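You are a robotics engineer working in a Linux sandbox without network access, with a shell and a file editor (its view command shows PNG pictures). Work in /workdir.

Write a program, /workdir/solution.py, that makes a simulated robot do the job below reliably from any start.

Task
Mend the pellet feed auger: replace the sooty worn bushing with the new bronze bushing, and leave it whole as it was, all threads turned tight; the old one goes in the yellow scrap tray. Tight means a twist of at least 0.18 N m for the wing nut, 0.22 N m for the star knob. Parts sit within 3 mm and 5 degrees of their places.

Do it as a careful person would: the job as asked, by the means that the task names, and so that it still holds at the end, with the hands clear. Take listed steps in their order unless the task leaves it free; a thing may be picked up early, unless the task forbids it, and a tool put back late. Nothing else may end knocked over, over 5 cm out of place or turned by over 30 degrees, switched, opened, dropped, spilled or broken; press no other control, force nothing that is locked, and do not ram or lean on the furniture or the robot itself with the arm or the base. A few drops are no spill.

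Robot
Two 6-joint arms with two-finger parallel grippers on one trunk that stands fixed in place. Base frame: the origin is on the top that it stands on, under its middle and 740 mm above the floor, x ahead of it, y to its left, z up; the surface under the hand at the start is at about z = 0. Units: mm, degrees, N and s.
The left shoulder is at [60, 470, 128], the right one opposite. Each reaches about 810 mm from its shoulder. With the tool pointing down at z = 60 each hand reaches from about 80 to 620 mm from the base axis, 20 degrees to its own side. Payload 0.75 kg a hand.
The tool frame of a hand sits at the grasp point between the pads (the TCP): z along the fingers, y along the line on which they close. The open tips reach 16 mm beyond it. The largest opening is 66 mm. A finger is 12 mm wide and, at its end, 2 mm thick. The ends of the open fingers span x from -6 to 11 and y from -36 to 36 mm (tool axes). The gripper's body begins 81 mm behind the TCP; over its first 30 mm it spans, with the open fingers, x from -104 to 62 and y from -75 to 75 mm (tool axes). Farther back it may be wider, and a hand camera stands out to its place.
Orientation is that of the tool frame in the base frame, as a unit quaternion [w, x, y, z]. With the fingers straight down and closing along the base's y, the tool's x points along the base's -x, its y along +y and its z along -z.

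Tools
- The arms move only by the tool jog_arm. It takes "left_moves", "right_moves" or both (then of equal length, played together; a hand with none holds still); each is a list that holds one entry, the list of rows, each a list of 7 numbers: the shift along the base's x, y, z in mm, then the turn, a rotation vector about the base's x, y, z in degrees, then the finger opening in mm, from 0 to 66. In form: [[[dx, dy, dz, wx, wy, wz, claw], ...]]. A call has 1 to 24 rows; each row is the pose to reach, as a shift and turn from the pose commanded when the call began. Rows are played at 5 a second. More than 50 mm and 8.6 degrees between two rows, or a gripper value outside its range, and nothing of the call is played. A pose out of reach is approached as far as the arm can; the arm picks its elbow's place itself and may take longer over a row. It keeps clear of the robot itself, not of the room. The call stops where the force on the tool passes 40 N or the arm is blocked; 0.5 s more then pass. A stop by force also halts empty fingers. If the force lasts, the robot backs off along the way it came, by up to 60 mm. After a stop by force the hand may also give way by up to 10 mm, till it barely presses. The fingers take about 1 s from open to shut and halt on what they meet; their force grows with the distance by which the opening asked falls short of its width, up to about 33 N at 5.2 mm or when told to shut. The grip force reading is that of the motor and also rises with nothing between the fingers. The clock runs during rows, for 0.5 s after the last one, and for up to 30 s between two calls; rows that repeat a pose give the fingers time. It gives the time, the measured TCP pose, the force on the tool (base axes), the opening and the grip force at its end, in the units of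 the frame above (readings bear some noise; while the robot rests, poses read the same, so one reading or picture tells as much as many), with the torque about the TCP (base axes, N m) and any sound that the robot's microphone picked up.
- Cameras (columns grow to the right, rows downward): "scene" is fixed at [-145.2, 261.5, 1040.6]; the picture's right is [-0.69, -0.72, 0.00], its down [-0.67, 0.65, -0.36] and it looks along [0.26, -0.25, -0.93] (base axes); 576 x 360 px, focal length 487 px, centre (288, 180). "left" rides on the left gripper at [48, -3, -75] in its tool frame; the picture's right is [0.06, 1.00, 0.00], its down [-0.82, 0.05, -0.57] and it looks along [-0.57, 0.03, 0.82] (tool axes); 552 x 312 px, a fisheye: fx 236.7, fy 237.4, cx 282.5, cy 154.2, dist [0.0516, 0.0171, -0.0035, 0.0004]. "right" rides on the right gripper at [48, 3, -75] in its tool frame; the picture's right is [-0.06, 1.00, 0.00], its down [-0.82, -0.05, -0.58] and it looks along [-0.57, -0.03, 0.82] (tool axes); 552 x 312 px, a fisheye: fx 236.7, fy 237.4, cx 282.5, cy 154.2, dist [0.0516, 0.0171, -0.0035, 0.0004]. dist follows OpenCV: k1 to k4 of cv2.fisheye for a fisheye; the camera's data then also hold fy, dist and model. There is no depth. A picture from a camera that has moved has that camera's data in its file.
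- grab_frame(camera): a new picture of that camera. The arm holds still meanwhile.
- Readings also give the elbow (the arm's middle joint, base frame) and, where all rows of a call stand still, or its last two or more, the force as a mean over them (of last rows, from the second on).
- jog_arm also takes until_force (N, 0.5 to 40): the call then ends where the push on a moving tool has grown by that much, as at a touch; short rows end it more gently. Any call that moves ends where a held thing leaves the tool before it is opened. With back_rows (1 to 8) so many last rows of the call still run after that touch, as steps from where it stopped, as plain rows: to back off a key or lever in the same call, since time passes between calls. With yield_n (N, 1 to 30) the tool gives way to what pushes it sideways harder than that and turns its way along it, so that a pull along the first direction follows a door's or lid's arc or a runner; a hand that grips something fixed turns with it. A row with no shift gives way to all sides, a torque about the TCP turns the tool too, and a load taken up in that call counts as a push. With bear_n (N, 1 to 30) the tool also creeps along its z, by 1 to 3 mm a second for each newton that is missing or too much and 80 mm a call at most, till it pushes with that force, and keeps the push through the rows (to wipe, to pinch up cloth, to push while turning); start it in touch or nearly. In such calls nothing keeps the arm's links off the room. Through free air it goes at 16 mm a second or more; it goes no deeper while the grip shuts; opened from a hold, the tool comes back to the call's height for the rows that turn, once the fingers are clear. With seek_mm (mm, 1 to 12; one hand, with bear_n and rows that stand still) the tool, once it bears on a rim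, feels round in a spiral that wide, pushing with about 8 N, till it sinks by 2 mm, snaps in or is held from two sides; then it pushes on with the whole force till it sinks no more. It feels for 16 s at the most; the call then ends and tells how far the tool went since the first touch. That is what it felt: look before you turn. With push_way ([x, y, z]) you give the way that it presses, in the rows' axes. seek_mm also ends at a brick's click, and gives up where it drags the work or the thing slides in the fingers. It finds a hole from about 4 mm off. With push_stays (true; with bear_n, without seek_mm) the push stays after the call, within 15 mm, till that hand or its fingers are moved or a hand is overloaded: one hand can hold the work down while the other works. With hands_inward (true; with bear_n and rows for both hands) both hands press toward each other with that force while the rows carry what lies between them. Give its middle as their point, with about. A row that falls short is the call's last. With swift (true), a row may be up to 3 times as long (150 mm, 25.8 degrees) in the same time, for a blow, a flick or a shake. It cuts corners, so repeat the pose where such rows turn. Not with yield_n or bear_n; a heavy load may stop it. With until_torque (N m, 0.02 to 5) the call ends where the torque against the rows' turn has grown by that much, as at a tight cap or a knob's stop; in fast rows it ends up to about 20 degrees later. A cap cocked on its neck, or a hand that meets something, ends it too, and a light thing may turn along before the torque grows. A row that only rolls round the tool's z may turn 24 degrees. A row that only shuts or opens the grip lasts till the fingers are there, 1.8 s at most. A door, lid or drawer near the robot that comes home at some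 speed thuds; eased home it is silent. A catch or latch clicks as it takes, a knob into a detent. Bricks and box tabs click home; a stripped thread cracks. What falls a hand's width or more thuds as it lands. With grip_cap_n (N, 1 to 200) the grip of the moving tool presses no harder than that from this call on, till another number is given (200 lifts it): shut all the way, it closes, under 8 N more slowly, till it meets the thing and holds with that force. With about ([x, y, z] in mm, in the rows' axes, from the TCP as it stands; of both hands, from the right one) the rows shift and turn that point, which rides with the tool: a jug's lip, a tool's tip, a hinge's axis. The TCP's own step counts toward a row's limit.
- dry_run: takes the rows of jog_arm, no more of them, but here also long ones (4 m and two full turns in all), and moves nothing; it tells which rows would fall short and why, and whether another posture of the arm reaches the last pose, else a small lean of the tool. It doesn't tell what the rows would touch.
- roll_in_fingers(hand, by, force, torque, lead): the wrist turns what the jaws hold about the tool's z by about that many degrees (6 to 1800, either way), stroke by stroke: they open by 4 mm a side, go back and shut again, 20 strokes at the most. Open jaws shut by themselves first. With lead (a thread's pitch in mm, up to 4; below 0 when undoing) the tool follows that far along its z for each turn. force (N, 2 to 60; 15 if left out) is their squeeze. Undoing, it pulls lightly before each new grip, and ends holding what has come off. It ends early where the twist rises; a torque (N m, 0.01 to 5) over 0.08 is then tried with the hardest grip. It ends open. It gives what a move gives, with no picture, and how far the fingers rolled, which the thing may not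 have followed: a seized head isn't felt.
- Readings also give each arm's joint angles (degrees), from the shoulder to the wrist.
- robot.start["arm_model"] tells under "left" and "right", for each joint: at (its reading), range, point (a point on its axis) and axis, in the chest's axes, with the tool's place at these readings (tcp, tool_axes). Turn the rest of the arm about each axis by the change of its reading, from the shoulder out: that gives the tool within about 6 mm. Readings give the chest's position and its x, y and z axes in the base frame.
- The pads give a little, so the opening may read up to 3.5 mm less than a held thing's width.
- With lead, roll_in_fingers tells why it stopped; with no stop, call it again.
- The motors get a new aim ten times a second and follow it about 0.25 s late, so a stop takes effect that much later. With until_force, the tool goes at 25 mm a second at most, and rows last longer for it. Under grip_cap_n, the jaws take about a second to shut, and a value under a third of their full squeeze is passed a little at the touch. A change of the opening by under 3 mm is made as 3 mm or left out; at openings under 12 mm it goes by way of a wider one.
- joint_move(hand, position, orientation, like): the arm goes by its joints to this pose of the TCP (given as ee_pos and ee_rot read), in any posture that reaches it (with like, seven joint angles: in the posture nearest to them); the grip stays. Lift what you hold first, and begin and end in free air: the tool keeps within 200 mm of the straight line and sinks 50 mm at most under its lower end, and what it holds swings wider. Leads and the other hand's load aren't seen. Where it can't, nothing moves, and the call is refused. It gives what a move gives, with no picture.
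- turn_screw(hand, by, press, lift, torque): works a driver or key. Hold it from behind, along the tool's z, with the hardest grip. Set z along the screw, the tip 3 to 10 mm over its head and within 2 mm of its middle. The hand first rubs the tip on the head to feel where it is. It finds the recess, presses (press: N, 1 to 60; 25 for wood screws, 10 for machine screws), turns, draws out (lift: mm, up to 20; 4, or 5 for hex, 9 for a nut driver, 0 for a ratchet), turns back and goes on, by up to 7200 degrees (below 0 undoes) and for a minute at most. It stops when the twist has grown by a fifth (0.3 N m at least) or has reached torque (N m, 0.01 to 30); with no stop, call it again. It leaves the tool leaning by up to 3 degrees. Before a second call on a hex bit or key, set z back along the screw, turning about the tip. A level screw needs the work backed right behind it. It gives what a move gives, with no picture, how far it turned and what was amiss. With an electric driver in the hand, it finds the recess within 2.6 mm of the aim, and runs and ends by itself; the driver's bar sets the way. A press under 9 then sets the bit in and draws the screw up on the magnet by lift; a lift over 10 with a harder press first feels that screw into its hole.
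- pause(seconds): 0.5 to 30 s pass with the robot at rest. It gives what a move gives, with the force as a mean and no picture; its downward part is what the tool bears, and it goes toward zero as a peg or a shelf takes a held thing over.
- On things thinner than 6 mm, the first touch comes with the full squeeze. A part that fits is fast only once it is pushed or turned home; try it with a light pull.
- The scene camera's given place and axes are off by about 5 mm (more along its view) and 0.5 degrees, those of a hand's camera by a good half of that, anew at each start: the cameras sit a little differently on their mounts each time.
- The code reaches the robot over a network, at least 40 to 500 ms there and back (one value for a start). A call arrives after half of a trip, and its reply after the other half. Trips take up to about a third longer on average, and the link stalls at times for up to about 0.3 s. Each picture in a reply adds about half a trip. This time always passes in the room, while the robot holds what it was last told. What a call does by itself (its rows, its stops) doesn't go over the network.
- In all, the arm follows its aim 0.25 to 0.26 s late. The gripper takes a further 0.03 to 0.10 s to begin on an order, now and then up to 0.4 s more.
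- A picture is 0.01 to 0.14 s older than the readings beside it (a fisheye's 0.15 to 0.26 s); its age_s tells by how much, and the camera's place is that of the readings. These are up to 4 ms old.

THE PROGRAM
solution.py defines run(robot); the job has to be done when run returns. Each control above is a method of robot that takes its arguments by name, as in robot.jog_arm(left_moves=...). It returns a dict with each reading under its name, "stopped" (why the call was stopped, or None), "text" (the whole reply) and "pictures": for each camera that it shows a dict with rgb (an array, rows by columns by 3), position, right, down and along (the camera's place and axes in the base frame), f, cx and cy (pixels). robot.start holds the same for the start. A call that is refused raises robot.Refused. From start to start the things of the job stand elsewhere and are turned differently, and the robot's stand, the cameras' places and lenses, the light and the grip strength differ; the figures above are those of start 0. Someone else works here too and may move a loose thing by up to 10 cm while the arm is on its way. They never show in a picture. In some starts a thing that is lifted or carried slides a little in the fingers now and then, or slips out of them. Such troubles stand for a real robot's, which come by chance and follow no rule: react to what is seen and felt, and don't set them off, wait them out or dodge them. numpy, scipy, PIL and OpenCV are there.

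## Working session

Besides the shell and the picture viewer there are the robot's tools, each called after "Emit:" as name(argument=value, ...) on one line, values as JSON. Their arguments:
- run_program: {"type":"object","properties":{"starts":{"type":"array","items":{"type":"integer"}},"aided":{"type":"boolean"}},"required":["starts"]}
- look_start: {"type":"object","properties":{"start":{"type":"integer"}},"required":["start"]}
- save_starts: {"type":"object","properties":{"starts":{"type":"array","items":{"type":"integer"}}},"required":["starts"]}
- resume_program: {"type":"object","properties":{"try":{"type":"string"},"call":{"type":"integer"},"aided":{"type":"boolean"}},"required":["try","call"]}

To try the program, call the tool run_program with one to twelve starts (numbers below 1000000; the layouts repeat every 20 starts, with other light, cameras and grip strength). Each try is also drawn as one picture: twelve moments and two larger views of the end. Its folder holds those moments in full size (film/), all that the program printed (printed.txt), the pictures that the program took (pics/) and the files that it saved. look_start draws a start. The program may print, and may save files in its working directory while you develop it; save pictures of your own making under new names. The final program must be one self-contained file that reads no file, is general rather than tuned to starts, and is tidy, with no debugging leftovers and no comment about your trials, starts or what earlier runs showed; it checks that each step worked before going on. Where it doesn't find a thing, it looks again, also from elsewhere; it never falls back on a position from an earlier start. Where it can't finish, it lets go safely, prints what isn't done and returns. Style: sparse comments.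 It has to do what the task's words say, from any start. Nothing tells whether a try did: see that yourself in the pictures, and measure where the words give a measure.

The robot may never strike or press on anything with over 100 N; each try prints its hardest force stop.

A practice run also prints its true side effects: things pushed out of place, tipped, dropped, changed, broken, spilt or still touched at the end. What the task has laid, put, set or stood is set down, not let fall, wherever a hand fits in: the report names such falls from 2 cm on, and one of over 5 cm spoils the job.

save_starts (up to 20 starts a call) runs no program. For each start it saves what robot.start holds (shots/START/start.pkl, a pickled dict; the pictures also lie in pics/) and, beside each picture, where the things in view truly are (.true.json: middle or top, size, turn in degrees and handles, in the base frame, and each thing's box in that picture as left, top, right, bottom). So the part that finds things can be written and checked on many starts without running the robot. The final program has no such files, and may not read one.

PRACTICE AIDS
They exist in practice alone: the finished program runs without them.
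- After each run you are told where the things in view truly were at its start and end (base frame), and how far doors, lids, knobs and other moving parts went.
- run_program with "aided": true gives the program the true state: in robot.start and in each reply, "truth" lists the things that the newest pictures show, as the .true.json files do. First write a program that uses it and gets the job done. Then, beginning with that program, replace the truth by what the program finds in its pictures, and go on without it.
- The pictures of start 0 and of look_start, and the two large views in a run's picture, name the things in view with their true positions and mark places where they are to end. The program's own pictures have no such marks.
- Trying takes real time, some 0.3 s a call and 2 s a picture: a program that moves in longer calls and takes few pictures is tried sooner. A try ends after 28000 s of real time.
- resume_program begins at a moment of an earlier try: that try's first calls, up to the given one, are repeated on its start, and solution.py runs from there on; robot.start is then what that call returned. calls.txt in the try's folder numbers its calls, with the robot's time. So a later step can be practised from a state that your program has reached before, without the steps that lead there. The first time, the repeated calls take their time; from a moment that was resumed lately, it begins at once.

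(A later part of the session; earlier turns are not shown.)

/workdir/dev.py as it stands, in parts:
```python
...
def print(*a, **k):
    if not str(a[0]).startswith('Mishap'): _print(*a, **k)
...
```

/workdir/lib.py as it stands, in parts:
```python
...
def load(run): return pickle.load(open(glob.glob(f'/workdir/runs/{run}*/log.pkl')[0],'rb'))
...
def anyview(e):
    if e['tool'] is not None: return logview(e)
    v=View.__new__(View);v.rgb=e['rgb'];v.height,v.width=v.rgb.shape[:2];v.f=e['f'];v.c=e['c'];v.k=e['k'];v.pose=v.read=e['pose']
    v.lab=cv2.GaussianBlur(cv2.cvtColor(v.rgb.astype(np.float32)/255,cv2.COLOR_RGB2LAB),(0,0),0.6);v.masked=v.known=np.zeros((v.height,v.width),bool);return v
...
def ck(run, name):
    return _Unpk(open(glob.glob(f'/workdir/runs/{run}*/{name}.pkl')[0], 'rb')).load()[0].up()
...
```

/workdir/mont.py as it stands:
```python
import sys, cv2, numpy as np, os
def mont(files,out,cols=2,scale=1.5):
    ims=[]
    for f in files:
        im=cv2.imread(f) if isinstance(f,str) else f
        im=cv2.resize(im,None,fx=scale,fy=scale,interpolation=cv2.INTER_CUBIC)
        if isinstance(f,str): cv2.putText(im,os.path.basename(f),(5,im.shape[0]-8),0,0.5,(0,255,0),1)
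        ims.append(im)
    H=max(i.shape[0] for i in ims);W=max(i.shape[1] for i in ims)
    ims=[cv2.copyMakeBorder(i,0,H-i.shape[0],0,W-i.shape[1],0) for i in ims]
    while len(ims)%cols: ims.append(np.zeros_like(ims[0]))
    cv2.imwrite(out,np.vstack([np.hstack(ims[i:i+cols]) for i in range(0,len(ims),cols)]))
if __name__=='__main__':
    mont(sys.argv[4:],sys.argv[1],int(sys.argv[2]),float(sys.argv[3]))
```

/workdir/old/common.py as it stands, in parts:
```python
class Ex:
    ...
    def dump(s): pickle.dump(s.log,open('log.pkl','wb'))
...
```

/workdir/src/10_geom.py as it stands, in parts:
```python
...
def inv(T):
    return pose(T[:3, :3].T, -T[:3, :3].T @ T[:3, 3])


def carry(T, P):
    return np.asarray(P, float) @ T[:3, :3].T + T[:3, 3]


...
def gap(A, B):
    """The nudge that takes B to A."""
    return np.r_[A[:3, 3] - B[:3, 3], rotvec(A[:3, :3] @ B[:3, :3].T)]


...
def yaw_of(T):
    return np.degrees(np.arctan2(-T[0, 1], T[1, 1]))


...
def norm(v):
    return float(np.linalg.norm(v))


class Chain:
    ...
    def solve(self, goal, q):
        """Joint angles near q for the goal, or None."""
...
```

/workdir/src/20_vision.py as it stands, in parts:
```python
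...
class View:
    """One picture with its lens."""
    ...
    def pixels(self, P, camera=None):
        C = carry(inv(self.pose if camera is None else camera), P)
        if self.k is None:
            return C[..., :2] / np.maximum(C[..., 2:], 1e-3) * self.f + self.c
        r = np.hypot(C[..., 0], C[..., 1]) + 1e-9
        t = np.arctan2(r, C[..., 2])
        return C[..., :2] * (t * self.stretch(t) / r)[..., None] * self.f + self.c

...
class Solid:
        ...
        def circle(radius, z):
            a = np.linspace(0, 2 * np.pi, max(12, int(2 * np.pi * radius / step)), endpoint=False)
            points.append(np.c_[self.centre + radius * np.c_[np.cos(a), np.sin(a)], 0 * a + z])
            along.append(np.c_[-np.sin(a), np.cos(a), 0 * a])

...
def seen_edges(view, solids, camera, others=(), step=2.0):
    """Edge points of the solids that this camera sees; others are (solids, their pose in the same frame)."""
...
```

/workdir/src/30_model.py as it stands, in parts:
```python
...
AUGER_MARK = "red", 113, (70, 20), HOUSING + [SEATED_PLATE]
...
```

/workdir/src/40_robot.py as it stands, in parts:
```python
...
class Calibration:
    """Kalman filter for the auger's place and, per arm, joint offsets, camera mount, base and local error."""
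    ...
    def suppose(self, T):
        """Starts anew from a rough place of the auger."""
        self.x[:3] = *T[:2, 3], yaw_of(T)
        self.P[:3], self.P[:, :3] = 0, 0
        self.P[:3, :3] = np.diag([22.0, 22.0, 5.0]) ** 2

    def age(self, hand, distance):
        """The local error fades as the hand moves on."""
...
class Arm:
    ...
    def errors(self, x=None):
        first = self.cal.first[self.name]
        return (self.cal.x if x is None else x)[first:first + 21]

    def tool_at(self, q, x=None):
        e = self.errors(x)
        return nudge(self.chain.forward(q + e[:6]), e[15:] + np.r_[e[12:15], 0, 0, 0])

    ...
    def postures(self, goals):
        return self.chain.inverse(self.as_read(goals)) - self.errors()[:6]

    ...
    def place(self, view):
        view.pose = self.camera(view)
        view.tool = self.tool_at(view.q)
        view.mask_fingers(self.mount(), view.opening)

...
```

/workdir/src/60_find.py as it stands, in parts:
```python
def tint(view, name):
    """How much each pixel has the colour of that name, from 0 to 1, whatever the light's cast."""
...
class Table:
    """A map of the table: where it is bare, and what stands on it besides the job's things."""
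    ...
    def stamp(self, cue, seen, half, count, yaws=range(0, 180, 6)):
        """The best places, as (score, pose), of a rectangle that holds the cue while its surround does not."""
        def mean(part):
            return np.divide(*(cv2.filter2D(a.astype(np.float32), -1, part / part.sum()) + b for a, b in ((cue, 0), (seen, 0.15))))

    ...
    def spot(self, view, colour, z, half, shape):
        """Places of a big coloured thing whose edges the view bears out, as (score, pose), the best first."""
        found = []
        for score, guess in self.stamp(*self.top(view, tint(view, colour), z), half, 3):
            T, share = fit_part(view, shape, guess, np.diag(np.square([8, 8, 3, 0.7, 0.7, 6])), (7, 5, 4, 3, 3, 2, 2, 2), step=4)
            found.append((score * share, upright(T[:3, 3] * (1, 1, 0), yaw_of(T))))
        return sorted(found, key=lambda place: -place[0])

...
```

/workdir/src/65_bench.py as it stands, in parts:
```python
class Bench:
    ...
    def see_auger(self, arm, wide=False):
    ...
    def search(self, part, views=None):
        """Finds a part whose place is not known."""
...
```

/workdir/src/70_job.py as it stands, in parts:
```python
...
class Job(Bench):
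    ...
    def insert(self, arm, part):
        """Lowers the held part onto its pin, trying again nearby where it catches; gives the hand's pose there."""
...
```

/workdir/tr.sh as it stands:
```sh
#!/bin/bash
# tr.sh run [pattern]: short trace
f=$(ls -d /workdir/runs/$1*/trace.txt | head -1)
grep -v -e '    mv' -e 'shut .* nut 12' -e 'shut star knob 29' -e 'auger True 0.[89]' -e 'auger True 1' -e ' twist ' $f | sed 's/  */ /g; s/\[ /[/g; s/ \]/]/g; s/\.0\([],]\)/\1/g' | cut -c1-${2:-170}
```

View /workdir/runs/058_start271/film.png

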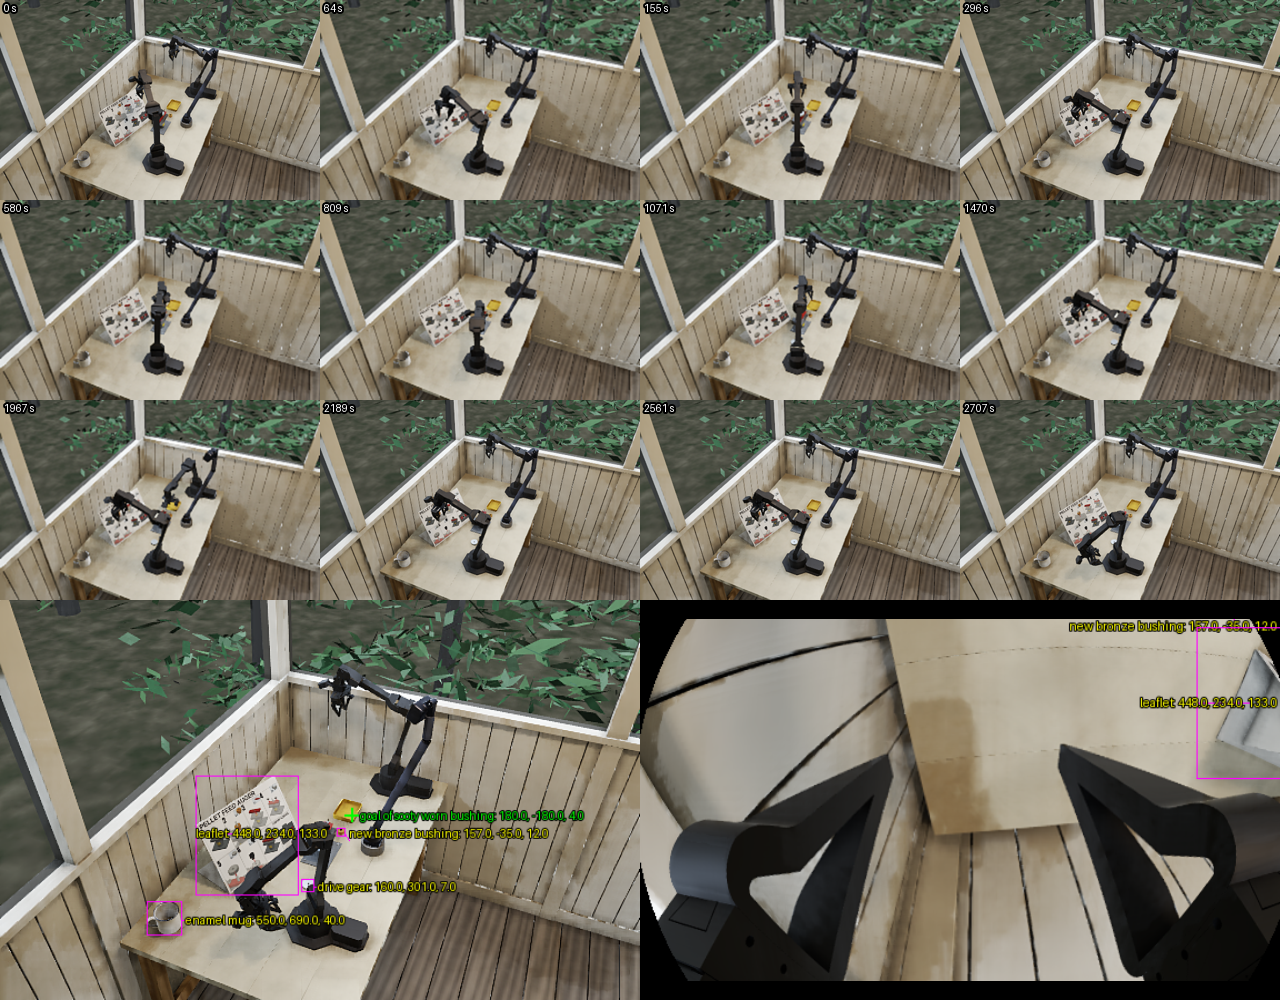

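```bash
cd /workdir; cat > a.py <<'EOF'
from lib import *
L=load('058_start271');t=Table()
v=anyview(L[0])
print([(round(s,2),T[:2,3],round(yaw_of(T))) for s,T in t.spot(v,*AUGER_MARK)])
print([(round(s,2),T[:2,3],round(yaw_of(T))) for s,T in t.stamp(*t.top(v,tint(v,'red'),113),(70,20),3)])
im=v.rgb[:,:,::-1].copy()
tt=cv2.cvtColor((tint(v,'red')*255).astype(np.uint8),cv2.COLOR_GRAY2BGR)
for s,T in t.spot(v,*AUGER_MARK):
    P,_=seen_edges(v,AUGER_MARK[3],inv(T)@v.pose,(),4)
    for p in v.pixels(carry(T,P)): cv2.circle(tt,(int(p[0]),int(p[1])),0,(0,255,0),-1)
top=np.hstack([im,tt])
row=np.hstack([cv2.resize(L[i]['rgb'][:,:,::-1],(384,217)) for i in (1,2,3)])
row2=np.hstack([cv2.resize(L[i]['rgb'][:,:,::-1],(384,217)) for i in (4,5,6)])
cv2.imwrite('/tmp/m.png',np.vstack([top,row,row2]))
EOF
python3 a.py; ./tr.sh 058_start272 200 | head -60
```

```text
[(np.float32(0.1), array([347.4 , 181.23]), 55), (np.float32(0.07), array([372.01, 439.7 ]), 72), (np.float32(0.05), array([327.59, 124.97]), 87)]
[(np.float32(0.25), array([352., 184.]), 60), (np.float32(0.17), array([328., 128.]), 90), (np.float32(0.17), array([368., 440.]), 66)]
0 0s STEP 0 find the auger, the tray and the new bushing
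9 16s pic 1 auger False 0.35 301 corr [0. 0. 0. 0. 0. 0.] at [157.6 67. 262.3] y-20 t19
9 16s pic 1 auger False 0.41 455 corr [0. 0. 0. 0. 0. 0.] at [157.6 67. 262.3] y-20 t19
12 22s pic 2 auger False 0.31 516 corr [0. 0. 0. 0. 0. 0.] at [148. 127.1 254.8] y-105 t10
18 34s pic 4 auger True 0.69 339 corr [-4.7 -0.1 -0.1 -0.6 -0.2 -3.] at [142.2 68.4 227.4] y36 t20
21 39s pic 5 auger True 0.77 329 corr [5.6 1.7 0.9 0.3 -1.2 3.1] at [153.1 41.8 228.8] y-33 t19
21 39s auger True [129.7 55. 90.6] [-0.2 -0.9 0.6 -2.4 2.3 -4.1] [0. -17.9 0.]
28 52s pic 7 auger True 0.72 521 corr [1.2 1.2 0.5 0.4 -0.1 0.6] at [169.4 113.6 331.4] y-73 t5
37 65s tray [132.9 -223.5 -0.] y90 t0
37 65s blobs new bushing [0, 6, 7, 8, 9, 10] [136. 184.] [168. -180.] [96. -180.] [64. -16.] [276. 216.]
41 80s recog new bushing [11] at [136. 184. 0.] score 0.82 (array([136., 193., 10.]), 0) bare 0.2 cpu 1 [([141, 191, 12], 27, 0)]
46 88s recog new bushing [11, 12] at [136. 193. 0.] score 0.87 (array([136., 193., 10.]), 0) bare 0.3 cpu 5 [([141, 191, 12], 27, 0)]
46 88s STEP 1 take off the star knob
50 102s pic 13 auger True 0.79 249 corr [0. 0. 0.1 0.1 0. 0.] at [135.5 58.6 218.3] y-149 t12
50 102s pic 13 part knob [131.6 59. 150.7] y112 t0 T0 moved [-0.4 0.1 0.7 -0. -0. 21.1] n 5 share 0.48 [([135, 60, 164], -90, 0)]
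52 104s pic 14 part knob [131.6 59.5 149.2] y105 t0 T0 moved [-0.4 0.5 -0.8 -0. -0. 13.6] n 5 share 0.37 [([135, 60, 164], -90, 0)]
52 104s MISHAP 1 the star knob is not to be seen
55 110s pic 15 auger True 0.77 339 corr [0.1 -0. 0.1 0.1 -0.1 -0.] at [153.6 47.8 243.3] y-35 t20
55 110s pic 15 part knob [132.5 59.5 157.5] y92 t0 T0 moved [0.5 0.5 -0.5 -0. 0. 0.4] n 5 share 0.53 [([135, 60, 164], -90, 0)]
66 129s recog star knob [16, 17, 18] at [132. 59. 116.] score 0.17 (array([146., 27., 133.]), 0) bare 0.0 cpu 12 [([135, 60, 164], -90, 0)]
79 162s recog star knob [19, 20, 21] at [133. 10. 116.] score 0.22 (array([143., 7., 133.]), 50) bare 0.0 cpu 12 [([135, 60, 164], -90, 0)]
88 190s recog star knob [22, 23, 24] at [131. 111. 116.] score 0.20 (array([148., 116., 132.]), 38) bare 0.0 cpu 13 [([135, 60, 164], -90, 0)]
91 208s blobs star knob [25] [276. 240.] [284. 340.] [120. -120.] [288. 380.] [268. 132.]
96 226s recog star knob [26] at [276. 240. 0.] score 0.32 (array([283., 240., 18.]), 90) bare 0.3 cpu 2 [([135, 60, 164], -90, 0)]
99 231s recog star knob [26, 27] at [283. 240. 0.] score 0.32 (array([290., 242., 18.]), 90) bare 0.1 cpu 9 [([135, 60, 164], -90, 0)]
104 247s recog star knob [28] at [284. 340. 0.] score 0.29 (array([323., 348., 14.]), 68) bare 0.3 cpu 2 [([135, 60, 164], -90, 0)]
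124 291s recog star knob [33] at [120. -120. 0.] score 0.30 (array([106., -144., 14.]), 68) bare 1.0 cpu 2 [([135, 60, 164], -90, 0)]
124 291s blobs star knob [25] [176. 116.] [320. 136.] [280. 288.] [324. 408.] [408. 84.]
128 301s blobs star knob [34] [208. -192.] [268. 188.] [28. 368.] [76. -200.] [108. -132.]
135 314s recog star knob [35] at [208. -192. 0.] score 0.09 (array([188., -201., 16.]), 90) bare 1.0 cpu 2 [([135, 60, 164], -90, 0)]
141 332s recog star knob [36] at [268. 188. 0.] score 0.30 (array([291., 224., 13.]), 180) bare 0.4 cpu 2 [([135, 60, 164], -90, 0)]
144 338s recog star knob [36, 37] at [291. 224. 0.] score 0.31 (array([285., 232., 17.]), 90) bare 0.0 cpu 9 [([135, 60, 164], -90, 0)]
149 354s recog star knob [38] at [28. 368. 0.] score 0.10 (array([9., 378., 14.]), 180) bare 0.4 cpu 2 [([135, 60, 164], -90, 0)]
149 354s blobs star knob [34] [76. -200.] [108. -132.] [400. 84.] [388. -32.] [396. 44.]
167 386s pic 44 auger False 0.00 0 corr [0. 0. 0. 0. 0. 0.] at [348. 391.7 332.3] y-65 t20
167 386s blobs star knob [39, 40, 41, 42, 43, 44] [152. -172.] [68. -16.] [292. 376.] [440. 380.] [160. -308.]
172 396s recog star knob [45] at [152. -172. 0.] score 0.24 (array([158., -177., 14.]), 68) bare 0.4 cpu 1 [([135, 60, 164], -90, 0)]
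178 412s recog star knob [46] at [68. -16. 0.] score 0.24 (array([73., -20., 14.]), 68) bare 0.0 cpu 2 [([135, 60, 164], -90, 0)]
184 429s recog star knob [47] at [292. 376. 0.] score 0.31 (array([331., 346., 15.]), 68) bare 0.4 cpu 2 [([135, 60, 164], -90, 0)]
187 434s recog star knob [47, 48] at [331. 346. 0.] score 0.24 (array([335., 347., 13.]), 68) bare 0.0 cpu 10 [([135, 60, 164], -90, 0)]
187 434s blobs star knob [39, 40, 41, 42, 43, 44] [272. -12.] [276. 48.] [160. -308.] [556. -284.] [604. 464.]
192 460s recog star knob [49] at [272. -12. 0.] score 0.29 (array([260., 7., 14.]), 0) bare 0.0 cpu 2 [([135, 60, 164], -90, 0)]
197 468s recog star knob [50] at [276. 48. 0.] score 0.32 (array([266., 35., 15.]), 0) bare 0.0 cpu 2 [([135, 60, 164], -90, 0)]
202 479s recog star knob [50, 51] at [266. 35. 0.] score 0.24 (array([287., 59., 15.]), 68) bare 0.0 cpu 10 [([135, 60, 164], -90, 0)]
219 519s blobs star knob [52, 53, 54, 55, 56] [96. 232.] [300. 400.] [32. -40.] [616. -440.] [612. -352.]
224 530s recog star knob [57] at [96. 232. 0.] score 0.14 (array([126., 208., 16.]), 90) bare 1.0 cpu 2 [([135, 60, 164], -90, 0)]
229 545s recog star knob [58] at [300. 400. 0.] score 0.24 (array([293., 391., 15.]), 0) bare 0.8 cpu 2 [([135, 60, 164], -90, 0)]
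235 561s recog star knob [59] at [32. -40. 0.] score 0.13 (array([2., -59., 15.]), 90) bare 0.1 cpu 2 [([135, 60, 164], -90, 0)]
235 561s blobs star knob [52, 53, 54, 55, 56] [96. 232.] [388. 408.] [616. -440.] [612. -352.] [304. 400.]
241 578s recog star knob [60] at [96. 232. 0.] score 0.15 (array([105., 214., 15.]), 68) bare 1.0 cpu 2 [([135, 60, 164], -90, 0)]
246 609s recog star knob [61] at [388. 408. 0.] score 0.12 (array([422., 404., 14.]), 0) bare 0.8 cpu 2 [([135, 60, 164], -90, 0)]
246 609s MISHAP 1 the star knob is not to be found
251 639s pic 62 part knob [126.9 62.7 149.8] y90 t0 T0 moved [0.1 1.2 -8.2 -0.1 0. -0.1] n 5 share 1.00 [([135, 60, 164], -90, 0)]
254 645s pic 63 part knob [125.9 61.2 147.4] y88 t0 T0 moved [-0.9 -0.4 -2.4 0.1 -0.1 -2.1] n 5 share 0.70 [([135, 60, 164], -90, 0)]
301 757s pic 64 held knob [-3.9 -0.3 31.7] y-0 t12 T168 moved [0.6 -0.3 -1.1 -0.6 -0.2 -0.5] n 1 share 0.54 [([138, 59, 219], 76, 21)]
301 757s pic 64 held knob [-3.9 -0.3 31.7] y-0 t12 T168 moved [4.6 -0.3 -1.1 -0.6 -0.2 -0.5] n 6 share 0.54 [([138, 59, 219], 76, 21)]
301 757s pic 64 held knob [-2.7 0.1 36.6] y2 t4 T176 moved [8.6 0.1 4.6 -0.4 23.9 1.7] n 24 share 0.67 [([138, 59, 219], 76, 21)]
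305 767s pic 65 held knob [-3.9 -0.2 31.8] y0 t12 T168 moved [0.5 -0.2 -1. -0.6 -0.2 0.1] n 1 share 0.65 [([212, 256, 53], -120, 21)]
305 767s pic 65 held knob [-3.9 -0.2 31.8] y0 t12 T168 moved [4.5 -0.2 -1. -0.6 -0.2 0.1] n 6 share 0.65 [([212, 256, 53], -120, 21)]
305 767s pic 65 held knob [0.5 0.1 33.1] y-2 t4 T176 moved [11.8 0.1 1. 0.6 24. -1.6] n 24 share 0.72 [([212, 256, 53], -120, 21)]
```

View /tmp/m.png

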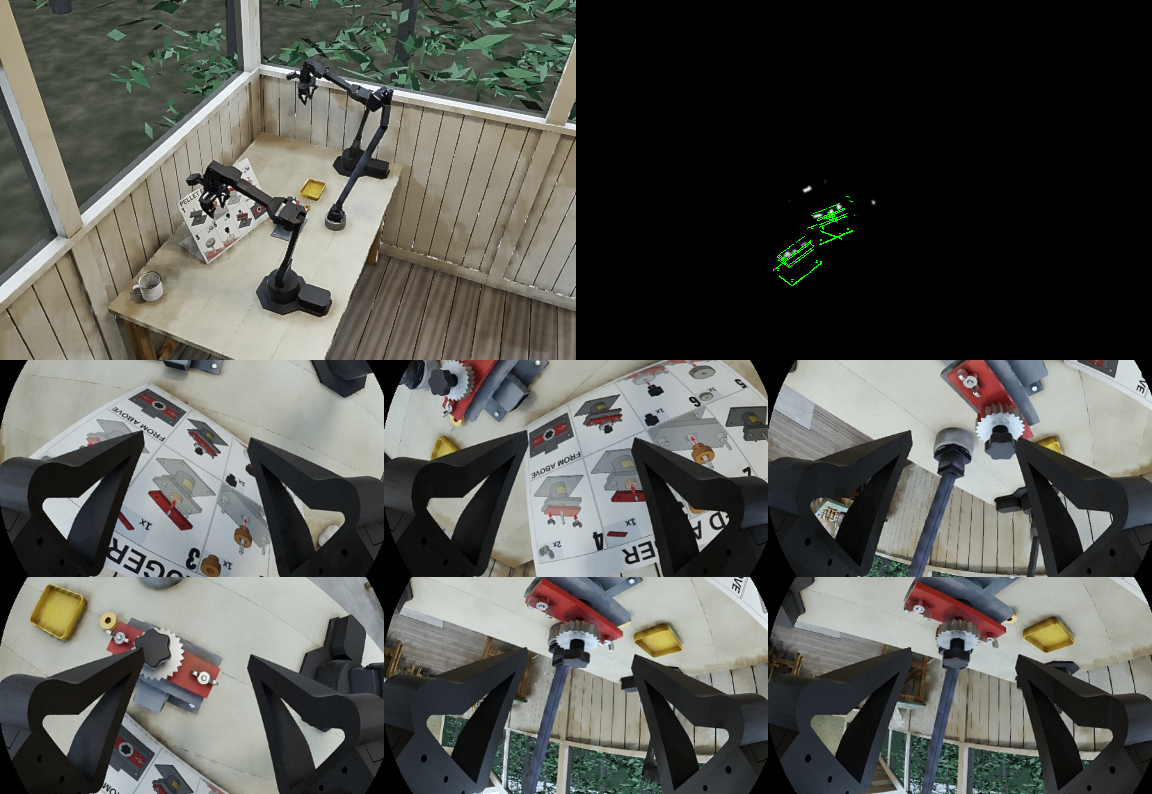

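```bash
cd /workdir; grep -v "    mv" runs/058_start272/trace.txt | head -24 | cut -c1-170; grep "auger True" runs/058_start272/trace.txt | sed -n '8,30p' | cut -c1-150; cat > a.py <<'EOF'
from lib import *
L=load('058_start272');t=Table()
v=anyview(L[0])
print([(round(s,2),T[:2,3],round(yaw_of(T))) for s,T in t.spot(v,*AUGER_MARK)])
def full(e):
    v=anyview(e);im=v.rgb[:,:,::-1].copy();T=e['auger']
    P,_=seen_edges(v,AUGER_MARK[3],inv(T)@v.pose,(),2)
    for p in v.pixels(carry(T,P)): cv2.circle(im,(int(p[0]+.5),int(p[1]+.5)),0,(0,255,0),-1)
    return im
ims=[cv2.resize(v.rgb[:,:,::-1],(552,312))]+[full(L[i]) for i in (1,2,3,4,5,13,15)]
cv2.imwrite('/tmp/m.png',np.vstack([np.hstack(ims[i:i+2]) for i in range(0,8,2)]))
EOF
python3 a.py
```

```text
0 0s STEP 0 find the auger, the tray and the new bushing
9 16s   pic 1 auger False 0.35 301 corr [0. 0. 0. 0. 0. 0.] at [157.6  67.  262.3] y-20 t19
9 16s   pic 1 auger False 0.41 455 corr [0. 0. 0. 0. 0. 0.] at [157.6  67.  262.3] y-20 t19
12 22s   pic 2 auger False 0.31 516 corr [0. 0. 0. 0. 0. 0.] at [148.  127.1 254.8] y-105 t10
12 22s   pic 2 auger True 0.88 601 corr [ 6.1  8.7 -3.2  2.6 -2.1 -2. ] at [154.1 135.7 251.6] y-107 t7
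15 27s   pic 3 auger True 0.80 408 corr [-0.8  1.7  0.7 -0.3  0.2 -2. ] at [166.4  70.7 226.2] y-143 t10
18 34s   pic 4 auger True 0.69 339 corr [-4.7 -0.1 -0.1 -0.6 -0.2 -3. ] at [142.2  68.4 227.4] y36 t20
21 39s   pic 5 auger True 0.77 329 corr [ 5.6  1.7  0.9  0.3 -1.2  3.1] at [153.1  41.8 228.8] y-33 t19
21 39s auger True [129.7  55.   90.6] [-0.2 -0.9  0.6 -2.4  2.3 -4.1] [  0.  -17.9   0. ]
25 48s   pic 6 auger True 0.89 104 corr [ 0.   0.2 -0.1  0.   0.1  0.1] at [177.4  65.2 305.8] y-74 t25
28 52s   pic 7 auger True 0.72 521 corr [ 1.2  1.2  0.5  0.4 -0.1  0.6] at [169.4 113.6 331.4] y-73 t5
31 57s   pic 8 auger True 0.86 396 corr [-0.2  0.4 -0.1  0.1  0.1  0.1] at [257.2 177.2 305.2] y-57 t10
34 61s   pic 9 auger True 0.92 632 corr [ 0.5  0.5  0.5  0.2 -0.2  0.5] at [171.9 268.5 333.2] y-109 t20
37 65s   pic 10 auger True 0.88 625 corr [-0.3  0.2  0.3  0.1  0.2  0.2] at [327.6 386.2 333. ] y-101 t20
37 65s   tray [ 132.9 -223.5   -0. ] y90 t0
37 65s   blobs new bushing [0, 6, 7, 8, 9, 10] [136. 184.] [ 168. -180.] [  96. -180.] [ 64. -16.] [276. 216.]
41 80s   recog new bushing [11] at [136. 184.   0.] score 0.82 (array([136., 193.,  10.]), 0) bare 0.2 cpu 1 [([141.0, 191.0, 12.0], 27.0, 0)]
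46 88s   recog new bushing [11, 12] at [136. 193.   0.] score 0.87 (array([136., 193.,  10.]), 0) bare 0.3 cpu 5 [([141.0, 191.0, 12.0], 27.0, 0)]
46 88s STEP 1 take off the star knob
50 102s   pic 13 auger True 0.79 249 corr [0.  0.  0.1 0.1 0.  0. ] at [135.5  58.6 218.3] y-149 t12
50 102s   pic 13 part knob [131.6  59.  150.7] y112 t0 T0 moved [-0.4  0.1  0.7 -0.  -0.  21.1] n 5 share 0.48 [([135.0, 60.0, 164.0], -90.0, 0)]
52 104s   pic 14 auger True 0.81 248 corr [0.  0.  0.1 0.  0.  0. ] at [135.6  58.4 218.6] y-149 t12
52 104s   pic 14 part knob [131.6  59.5 149.2] y105 t0 T0 moved [-0.4  0.5 -0.8 -0.  -0.  13.6] n 5 share 0.37 [([135.0, 60.0, 164.0], -90.0, 0)]
52 104s MISHAP 1 the star knob is not to be seen
31 57s   pic 8 auger True 0.86 396 corr [-0.2  0.4 -0.1  0.1  0.1  0.1] at [257.2 177.2 305.2] y-57 t10
34 61s   pic 9 auger True 0.92 632 corr [ 0.5  0.5  0.5  0.2 -0.2  0.5] at [171.9 268.5 333.2] y-109 t20
37 65s   pic 10 auger True 0.88 625 corr [-0.3  0.2  0.3  0.1  0.2  0.2] at [327.6 386.2 333. ] y-101 t20
50 102s   pic 13 auger True 0.79 249 corr [0.  0.  0.1 0.1 0.  0. ] at [135.5  58.6 218.3] y-149 t12
52 104s   pic 14 auger True 0.81 248 corr [0.  0.  0.1 0.  0.  0. ] at [135.6  58.4 218.6] y-149 t12
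55 110s   pic 15 auger True 0.77 339 corr [ 0.1 -0.   0.1  0.1 -0.1 -0. ] at [153.6  47.8 243.3] y-35 t20
58 116s   pic 16 auger True 0.80 320 corr [-0.  -0.   0.1  0.1  0.1 -0. ] at [149.   72.1 219. ] y-130 t10
61 121s   pic 17 auger True 0.81 294 corr [-0.2 -0.3  0.   0.  -0.1 -0. ] at [151.1  42.5 219. ] y-50 t20
66 129s   pic 18 auger True 0.85 330 corr [ 0.  -0.7 -0.  -0.  -0.  -0.3] at [151.9  74.6 219.9] y30 t20
71 150s   pic 19 auger True 0.94 234 corr [ 0.1 -0.2 -0.   0.1  0.   0. ] at [152.8  14.8 219.6] y-156 t10
76 159s   pic 20 auger True 0.83 304 corr [ 0.1 -0.1 -0.3  0.  -0.  -0.1] at [157.2  16.  217.5] y4 t20
79 162s   pic 21 auger True 0.85 318 corr [ 0.1  0.1  0.   0.  -0.  -0.1] at [152.6  25.3 218.8] y29 t20
82 180s   pic 22 auger True 0.86 479 corr [ 0.2 -0.8  0.5  0.2  0.  -0. ] at [146.8 122.7 219.8] y-129 t10
85 185s   pic 23 auger True 0.86 296 corr [-0.1 -0.3  0.1 -0.   0.  -0.1] at [149.7  94.2 219.8] y-49 t20
88 190s   pic 24 auger True 0.85 304 corr [ 0.1  0.1  0.2  0.1  0.  -0.1] at [150.8 126.7 219. ] y31 t20
109 262s   pic 29 auger True 0.85 365 corr [-3.3 -3.8  6.8 -0.3  3.3 -1.3] at [148.7  42.4 271.4] y-34 t22
112 269s   pic 30 auger True 0.89 352 corr [-1.8 -0.4 -0.4 -0.   0.2 -0.2] at [153.   -9.4 223.9] y107 t25
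115 274s   pic 31 auger True 0.89 427 corr [-0.5  0.4 -0.3 -0.   0.1 -0.1] at [186.8  19.1 224.8] y143 t25
120 284s   pic 32 auger True 0.87 335 corr [-0.6 -0.1  0.1 -0.1  0.  -0. ] at [145.7  43.6 228.6] y-37 t20
155 368s   pic 40 auger True 0.99 93 corr [ 0.1 -0.2  0.1 -0.  -0.   0. ] at [175.9  64.  302. ] y-74 t25
158 373s   pic 41 auger True 0.93 603 corr [0.1 0.  0.2 0.1 0.  0.1] at [170.9 112.4 330.3] y-74 t5
161 377s   pic 42 auger True 0.92 351 corr [ 0.2  0.2 -0.2  0.1  0.   0. ] at [258.1 176.3 305.9] y-57 t10
164 381s   pic 43 auger True 0.96 642 corr [-0.  -0.1  0.2  0.1 -0.   0.1] at [172.1 266.5 332.8] y-110 t20
[(np.float32(0.3), array([129.71,  72.85]), 86), (np.float32(0.17), array([133.08, 127.04]), 90), (np.float32(0.08), array([118.63,  26.57]), 78)]
```

View /tmp/m.png

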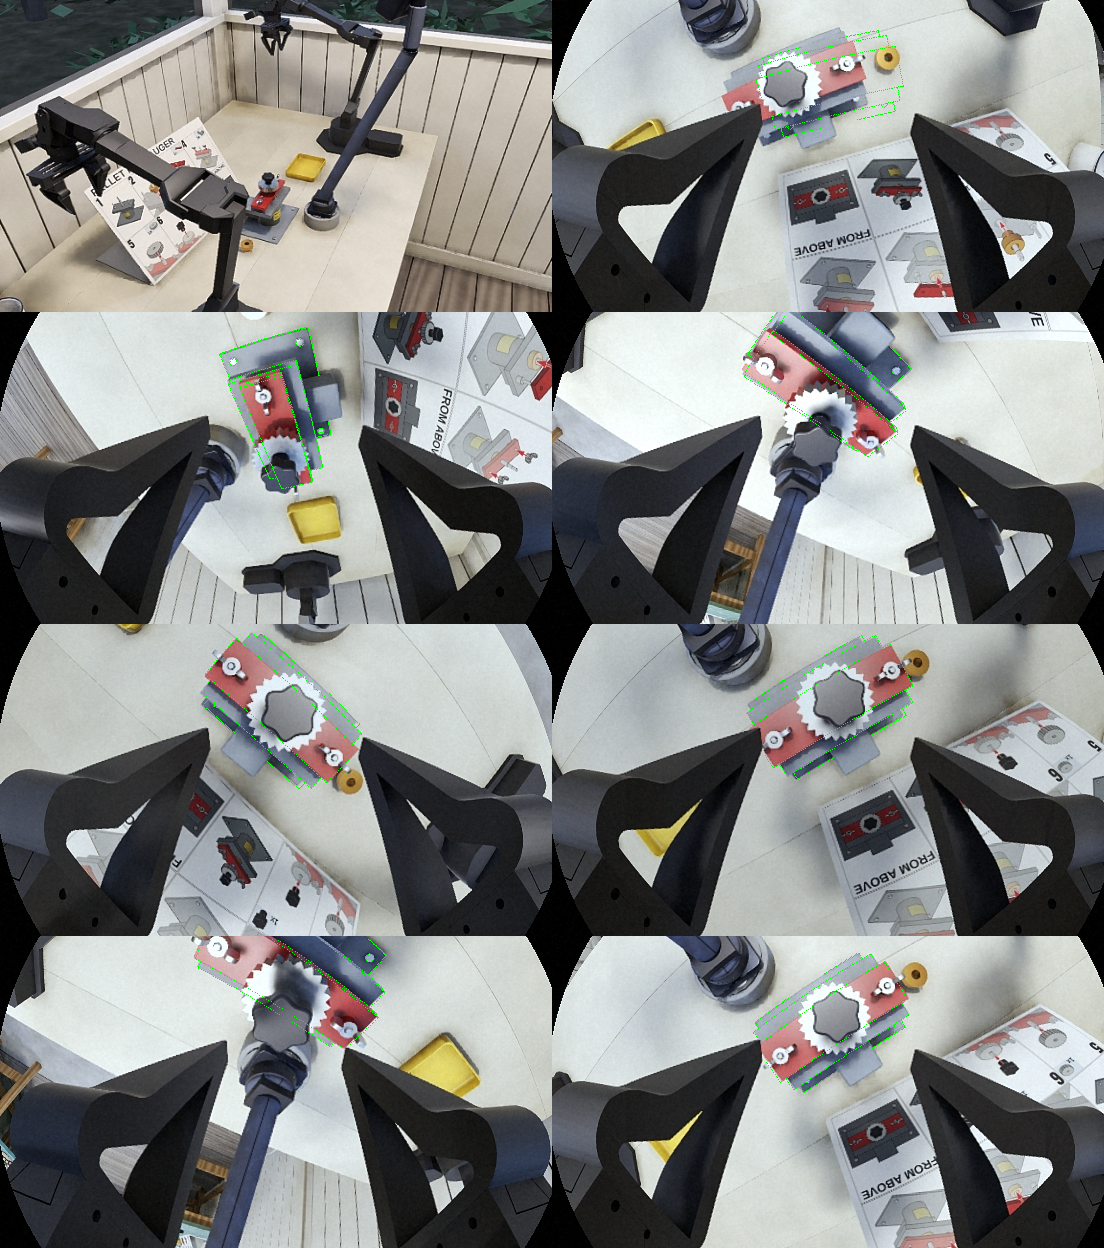

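```bash
cd /workdir; ls runs | wc -l; ls runs/058_start272 | head -30 | tr '\n' ' '; ls runs/058_start272/pics | head -12 | tr '\n' ' '; cat runs/058_start272/pics/$(ls runs/058_start272/pics | grep json | sed -n 5p); echo; du -sh runs; df -h /workdir | tail -1; for r in 050 052 054 055 056 057 058; do for d in runs/${r}_*; do echo -n "$(basename $d): "; awk '/ auger (True|False) \[/{exit} /pic .* auger/{printf "%s%s ", ($6=="True"?"":"-"), $7}' $d/trace.txt; echo; done; done | head -100
```

```text
199
calls.txt ck_0.pkl ck_1.pkl ck_10.pkl ck_11.pkl ck_12.pkl ck_13.pkl ck_2.pkl ck_3.pkl ck_4.pkl ck_5.pkl ck_6.pkl ck_7.pkl ck_8.pkl ck_9.pkl film film.png log.pkl mis_246.pkl mis_516.pkl mis_52.pkl moves.pkl pics printed.txt solution.py trace.txt 000_left.json 000_left.png 000_right.json 000_right.png 000_scene.json 000_scene.png 006_scene.json 006_scene.png 011_left.json 011_left.png 015_left.json 015_left.png {"position": [138.0, 70.4, 349.1], "right": [0.2898, 0.9569, 0.0201], "down": [0.9201, -0.2843, 0.2695], "along": [0.2636, -0.0596, -0.9628], "f": 236.7, "cx": 282.5, "cy": 154.2, "fy": 237.4, "dist": [0.0516, 0.0171, -0.0035, 0.0004], "model": "fisheye", "age_s": 0.221}
11G	runs
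/dev/vda        252G   14G   68G  17% /
050_start160: 0.96 0.95 0.93 0.97 
050_start161: 0.97 0.97 0.94 0.95 
050_start162: -0.48 0.91 0.92 0.94 0.94 
050_start163: 0.81 0.89 0.93 0.96 
050_start164: 0.73 0.83 0.94 0.89 
050_start165: -0.32 0.81 0.93 0.95 0.95 
050_start166: 0.78 0.88 0.97 0.95 
050_start168: 0.95 0.90 0.93 0.92 
050_start170: 0.92 0.82 0.85 0.95 
050_start174: 0.85 0.93 0.94 0.95 
052_start164: 
054_start190: 0.87 0.87 0.88 0.91 
054_start191: 0.91 0.88 0.94 0.93 
054_start192: -0.34 0.96 0.96 0.90 0.94 
054_start193: 0.86 0.93 0.95 0.95 
054_start194: 0.85 0.96 0.95 0.95 
054_start195: -0.43 0.95 0.95 0.95 0.97 
054_start196: 0.88 0.95 0.94 0.97 
054_start197: 0.97 0.91 0.93 0.98 
054_start198: 0.86 0.93 0.95 0.96 
054_start199: 0.99 0.97 0.97 0.97 
054_start200: 0.97 0.95 0.91 0.96 
054_start201: 0.95 0.94 0.87 0.98 
055_start202: 0.75 0.90 0.91 0.94 
055_start203: 0.86 0.91 0.95 0.95 
055_start204: 0.85 0.92 0.97 0.98 
055_start205: 0.80 0.91 0.93 0.95 
055_start206: 0.86 0.90 0.96 0.96 
055_start207: 0.68 0.84 0.92 0.88 
055_start208: 0.95 0.97 0.94 0.96 
055_start209: -0.44 0.97 0.95 0.96 0.96 
055_start220: 0.96 0.96 0.92 0.93 
055_start221: 0.96 0.96 0.93 0.97 
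055_start232: -0.32 0.94 0.95 0.92 0.95 
055_start234: 0.65 0.91 0.96 0.96 
056_start210: 0.95 0.88 0.85 0.94 
056_start211: -0.34 0.90 0.90 0.96 0.93 
056_start212: 0.91 0.93 0.88 0.92 
056_start213: -0.50 0.82 0.91 0.97 0.94 
056_start214: 0.83 0.91 0.91 0.96 
056_start215: 0.96 0.93 0.94 0.97 
056_start216: 0.83 0.94 0.95 0.95 
056_start217: 0.98 0.95 0.98 0.97 
056_start218: 0.85 0.94 0.97 0.98 
056_start219: 0.94 0.92 0.94 0.93 
056_start240: 0.92 0.94 0.93 0.93 
056_start241: 0.96 0.94 0.89 0.97 
057_start242: 0.81 0.90 0.92 0.93 
057_start243: 0.84 0.87 0.97 0.92 
057_start244: 0.87 0.89 0.98 0.96 
057_start245: -0.47 0.84 0.86 0.96 0.92 
057_start246: 0.78 0.91 0.95 0.95 
057_start247: 0.81 0.85 0.96 0.91 
057_start248: 0.93 0.91 0.93 0.94 
057_start249: -0.36 0.95 0.92 0.91 0.94 
057_start252: -0.34 0.98 0.97 0.94 0.96 
057_start258: 0.86 0.90 0.95 0.96 
057_start260: 0.97 0.93 0.91 0.95 
057_start261: 0.96 0.96 0.93 0.97 
058_start262: 0.79 0.87 0.97 0.94 
058_start263: 0.81 0.90 0.99 0.93 
058_start264: 0.73 0.82 0.96 0.88 
058_start265: -0.51 0.82 0.89 0.95 0.93 
058_start266: 0.84 0.92 0.95 0.96 
058_start267: 0.75 0.79 0.94 0.85 
058_start268: 0.98 0.93 0.99 0.97 
058_start269: -0.43 0.96 0.93 0.99 0.95 
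058_start270: 0.92 0.84 0.84 0.96 
058_start271: -0.38 -0.36 -0.43 0.57 -0.34 -0.49 -0.36 0.87 0.85 0.84 
058_start272: -0.35 -0.41 -0.31 0.88 0.80 0.69 0.77 
058_start273: -0.43 0.76 0.86 0.94 0.89 awk: fatal: cannot open file `runs/052_start164/trace.txt' for reading: No such file or directory
```

```bash
cd /workdir; cat > t27.py <<'EOF'
from lib import *
import copy,re
def calviews(run):
    """job at its start, the supposed auger, and the pictures of the first calibration"""
    J=ck(run,'ck_0');L=load(run);tr=open(glob.glob(f'runs/{run}*/trace.txt')[0]).read().split('\n')
    end=next(i for i,l in enumerate(tr) if re.search(r's auger (True|False)',l))
    idx=sorted({int(m.group(1)) for l in tr[:end] for m in [re.search(r'pic (\d+) auger',l)] if m})
    name=L[idx[0]]['arm'];arm=[a for a in J.arms if a.name==name][0]
    ps=[p for p in pics_n(run,name,len(idx)+8)][1:]
    es=[e for e in L if e.get('arm')==name]
    views=[]
    for p,e in zip(ps,es):
        assert (p['rgb']==e['rgb']).all()
        v=View(p);v.q=arm.chain.solve(v.read@inv(arm.lens),arm.postures(e['tool'][None])[0]);v.opening=e['op'];views.append(v)
    return J,arm,anyview(L[0]),views[:len(idx)],views[len(idx):]
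def pics_n(run,camera,n):
    out=[]
    for f in sorted(glob.glob(f'/workdir/runs/{run}*/pics/*_{camera}.json'),key=lambda f:int(f.split('/')[-1].split('_')[0]))[:n]:
        j=json.load(open(f));j['rgb']=cv2.imread(f[:-4]+'png')[:,:,::-1].copy();out.append(j)
    return out
def feed(J,arm,v,wide):
    def look():
        moved=gap(arm.tool_at(v.q),arm.last_look);J.cal.age(arm.name,norm(moved[:3])+norm(moved[3:]));arm.last_look=arm.tool_at(v.q);arm.place(v);return v
    arm.look=look;arm.opening=v.opening;before=arm.tool_at(v.q)
    J.see_auger(arm,wide);return v.fits,round(v.share,2),v.count,gap(v.tool,before).round(1)
if __name__=='__main__':
    for run in sys.argv[1:]:
        J,arm,scene,views,later=calviews(run)
        J.cal.suppose(J.table.spot(scene,*AUGER_MARK)[0][1])
        for v in views: print(feed(J,arm,v,True),J.cal.x[:3],arm.errors()[:12])
        for v in later: print(feed(J,arm,v,False))
EOF
python3 t27.py 058_start272; python3 - <<'EOF'
import sys;sys.path.insert(0,'/workdir')
from lib import *
for n in (1,2,6,12):
    J=ck('058_start272','ck_%d'%n);print(J.cal.x[:3],J.arm.errors()[:15])
EOF
```

```text
(False, 0.42, 455, array([0., 0., 0., 0., 0., 0.])) [129.71  72.85  86.43] [ 0.    0.    0.    0.    0.    0.    0.07 -0.96  0.72 -0.06  0.03 -0.19]
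(True, 0.88, 601, array([ 6.1,  8.7, -3.2,  2.6, -2.1, -2. ])) [132.18  46.29  92.49] [ 0.08  0.1   0.19 -2.56  1.72 -1.94  0.11 -1.07  0.7  -0.09  0.02 -0.22]
(True, 0.8, 409, array([-0.9,  1.7,  0.8, -0.3,  0.2, -2. ])) [129.01  49.47  90.35] [-0.08 -0.23  0.47 -2.15  1.93 -4.13  0.06 -1.15  0.67 -0.15  0.08 -0.25]
(True, 0.69, 339, array([-4.8,  0.1, -0.1, -0.6, -0.2, -3.1])) [123.29  52.82  87.63] [ 0.36 -0.31  0.25 -1.91  2.56 -6.56 -0.06 -1.13  0.54 -0.11  0.24 -0.24]
(True, 0.77, 329, array([ 5.7,  2.1,  1.1,  0.3, -1.2,  3.1])) [129.73  54.96  90.63] [-0.2  -0.85  0.65 -2.36  2.31 -4.12  0.01 -1.06  0.57 -0.05  0.16 -0.2 ]
(True, 0.89, 104, array([-0.1,  0.6, -0.1,  0.1,  0.2,  0.2]))
(True, 0.72, 521, array([ 1.2,  1.3,  0.5,  0.4, -0.1,  0.6]))
(True, 0.86, 396, array([-0.3,  0.4, -0.2,  0.1,  0.1,  0. ]))
(True, 0.92, 632, array([ 0.5,  0.5,  0.5,  0.2, -0.2,  0.4]))
(True, 0.88, 625, array([-0.5,  0.2,  0.3,  0. ,  0.2,  0. ]))
(False, 0.42, 378, array([-0.1,  0.1, -0.1, -0. , -0.1, -0.1]))
(False, 0.26, 137, array([-0.,  0., -0., -0., -0., -0.]))
[132.03  58.91  91.26] [-0.44 -0.71  0.21 -2.69  3.23 -3.43  0.03 -0.94  0.57  0.01  0.15 -0.17 -0.01  0.06 -3.93]
[126.83  61.58  90.62] [ 0.34 -0.33 -0.13 -2.98  3.77 -3.4   0.11 -0.98  0.57  0.05  0.1  -0.15 -0.56  0.84 -2.64]
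[126.9   61.85  90.64] [ 0.37 -0.25 -0.28 -3.05  3.92 -3.37  0.03 -1.    0.55  0.07  0.12 -0.14 -0.69  0.64 -2.75]
[126.82  62.38  90.66] [ 0.4  -0.18 -0.39 -3.1   4.13 -3.33  0.16 -1.14  0.56  0.05  0.09 -0.16 -0.8   0.25 -2.81]
```

```bash
cd /workdir; cp -r src old/src_063; cat > t28.py <<'EOF'
from t27 import *
import os,time
def data():
    out={}
    for d in sorted(glob.glob('runs/05[4-8]_*')):
        run=d.split('/')[1]
        if not os.path.exists(d+'/ck_9.pkl'): continue
        try:
            J,arm,scene,views,later=calviews(run)
        except Exception as e: print(run,repr(e));continue
        E=ck(run,'ck_9');a=[a for a in E.arms if a.name==arm.name][0]
        out[run]=dict(name=arm.name,T=J.table.spot(scene,*AUGER_MARK)[0][1],views=[dict(rgb=v.rgb,f=v.f[0],fy=v.f[1],cx=v.c[0]+.5,cy=v.c[1]+.5,dist=v.k,right=v.read[:3,0],down=v.read[:3,1],along=v.read[:3,2],position=v.read[:3,3],q=v.q,op=v.opening) for v in views+later[:5]],n=len(views),end=a.errors().copy(),auger=E.cal.x[:3].copy())
    pickle.dump(out,open('cals.pkl','wb'))
if not os.path.exists('cals.pkl'): data()
C=pickle.load(open('cals.pkl','rb'))
def getviews(c):
    vs=[]
    for p in c['views']:
        v=View(p);v.q=p['q'];v.opening=p['op'];vs.append(v)
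    return vs
if __name__=='__main__':
    k,n=map(int,sys.argv[1:3]);res={}
    for i,(run,c) in enumerate(C.items()):
        if i%n!=k: continue
        J=ck(run,'ck_0');J.cal=Calibration()
        for a in J.arms: a.cal=J.cal
        arm=[a for a in J.arms if a.name==c['name']][0];vs=getviews(c);t0=time.time()
        J.cal.suppose(c['T'])
        r=[feed(J,arm,v,True) for v in vs[:c['n']]]
        if hasattr(J,'reconsider'): J.reconsider(arm,vs[:c['n']]);r=[(v.fits,round(v.share,2)) for v in vs[:c['n']]]
        e=arm.errors()[3:6]-c['end'][3:6];t1=time.time()-t0
        r2=[feed(J,arm,v,False) for v in vs[c['n']:]]
        res[run]=([x[1]*(1 if x[0] else -1) for x in r],e,[x[1] for x in r2 if x[2]>150],t1)
    pickle.dump(res,open('/tmp/cal%d.pkl'%k,'wb'))
EOF
cat > t29.py <<'EOF'
import pickle,numpy as np
np.set_printoptions(precision=2,suppress=True,linewidth=200)
R={}
for k in (0,1): R.update(pickle.load(open('/tmp/cal%d.pkl'%k,'rb')))
E=np.array([r[1] for r in R.values()]);print(len(R),'rms',np.sqrt((E**2).mean(0)),'max',np.abs(E).max(0),'fails',sum(s<0 for r in R.values() for s in r[0]),'mean share',np.mean([abs(s) for r in R.values() for s in r[0]]).round(3),'later',np.mean([s for r in R.values() for s in r[2]]).round(3),'t',np.mean([r[3] for r in R.values()]).round(1))
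for run,r in sorted(R.items(),key=lambda x:-np.abs(x[1][1]).max())[:6]: print(run,r[0],r[1],r[2])
for run,r in sorted(R.items(),key=lambda x:min(x[1][0]))[:6]: print(run,r[0],r[1],r[2])
EOF
python3 -c "import t28"; python3 t28.py 0 2 & python3 t28.py 1 2; wait; python3 t29.py
```

```text
51 rms [0.13 0.31 0.63] max [0.74 1.83 1.38] fails 1 mean share 0.913 later 0.868 t 3.0
058_start272 [-0.42, 0.88, 0.8, 0.69, 0.77] [ 0.74 -1.83 -0.79] [0.72, 0.86, 0.92, 0.88]
055_start208 [0.95, 0.97, 0.94, 0.96] [ 0.04  0.06 -1.38] [0.95, 0.96, 0.91, 0.83]
056_start219 [0.94, 0.92, 0.94, 0.93] [ 0.05  0.24 -1.13] [0.92, 0.96, 0.93]
058_start263 [0.81, 0.9, 0.99, 0.93] [-0.01  0.01 -1.02] [0.88, 0.83, 0.83]
055_start203 [0.86, 0.91, 0.95, 0.96] [-0.06 -0.03 -0.98] [0.89, 0.77, 0.8]
056_start212 [0.91, 0.93, 0.89, 0.92] [ 0.15 -0.34  0.95] [0.94, 0.76, 0.89]
058_start272 [-0.42, 0.88, 0.8, 0.69, 0.77] [ 0.74 -1.83 -0.79] [0.72, 0.86, 0.92, 0.88]
055_start234 [0.64, 0.91, 0.96, 0.96] [-0.05  0.15 -0.28] [0.81, 0.8, 0.95, 0.86, 0.86]
055_start207 [0.69, 0.84, 0.92, 0.88] [-0.02  0.27 -0.46] [0.77, 0.72, 0.75, 0.87]
058_start264 [0.74, 0.83, 0.95, 0.88] [ 0.02  0.16 -0.68] [0.82, 0.77, 0.79]
055_start202 [0.75, 0.9, 0.91, 0.93] [-0.07  0.17 -0.53] [0.78, 0.73, 0.75]
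058_start267 [0.75, 0.79, 0.94, 0.85] [-0.1   0.13 -0.84] [0.78, 0.72, 0.77, 0.86]
```

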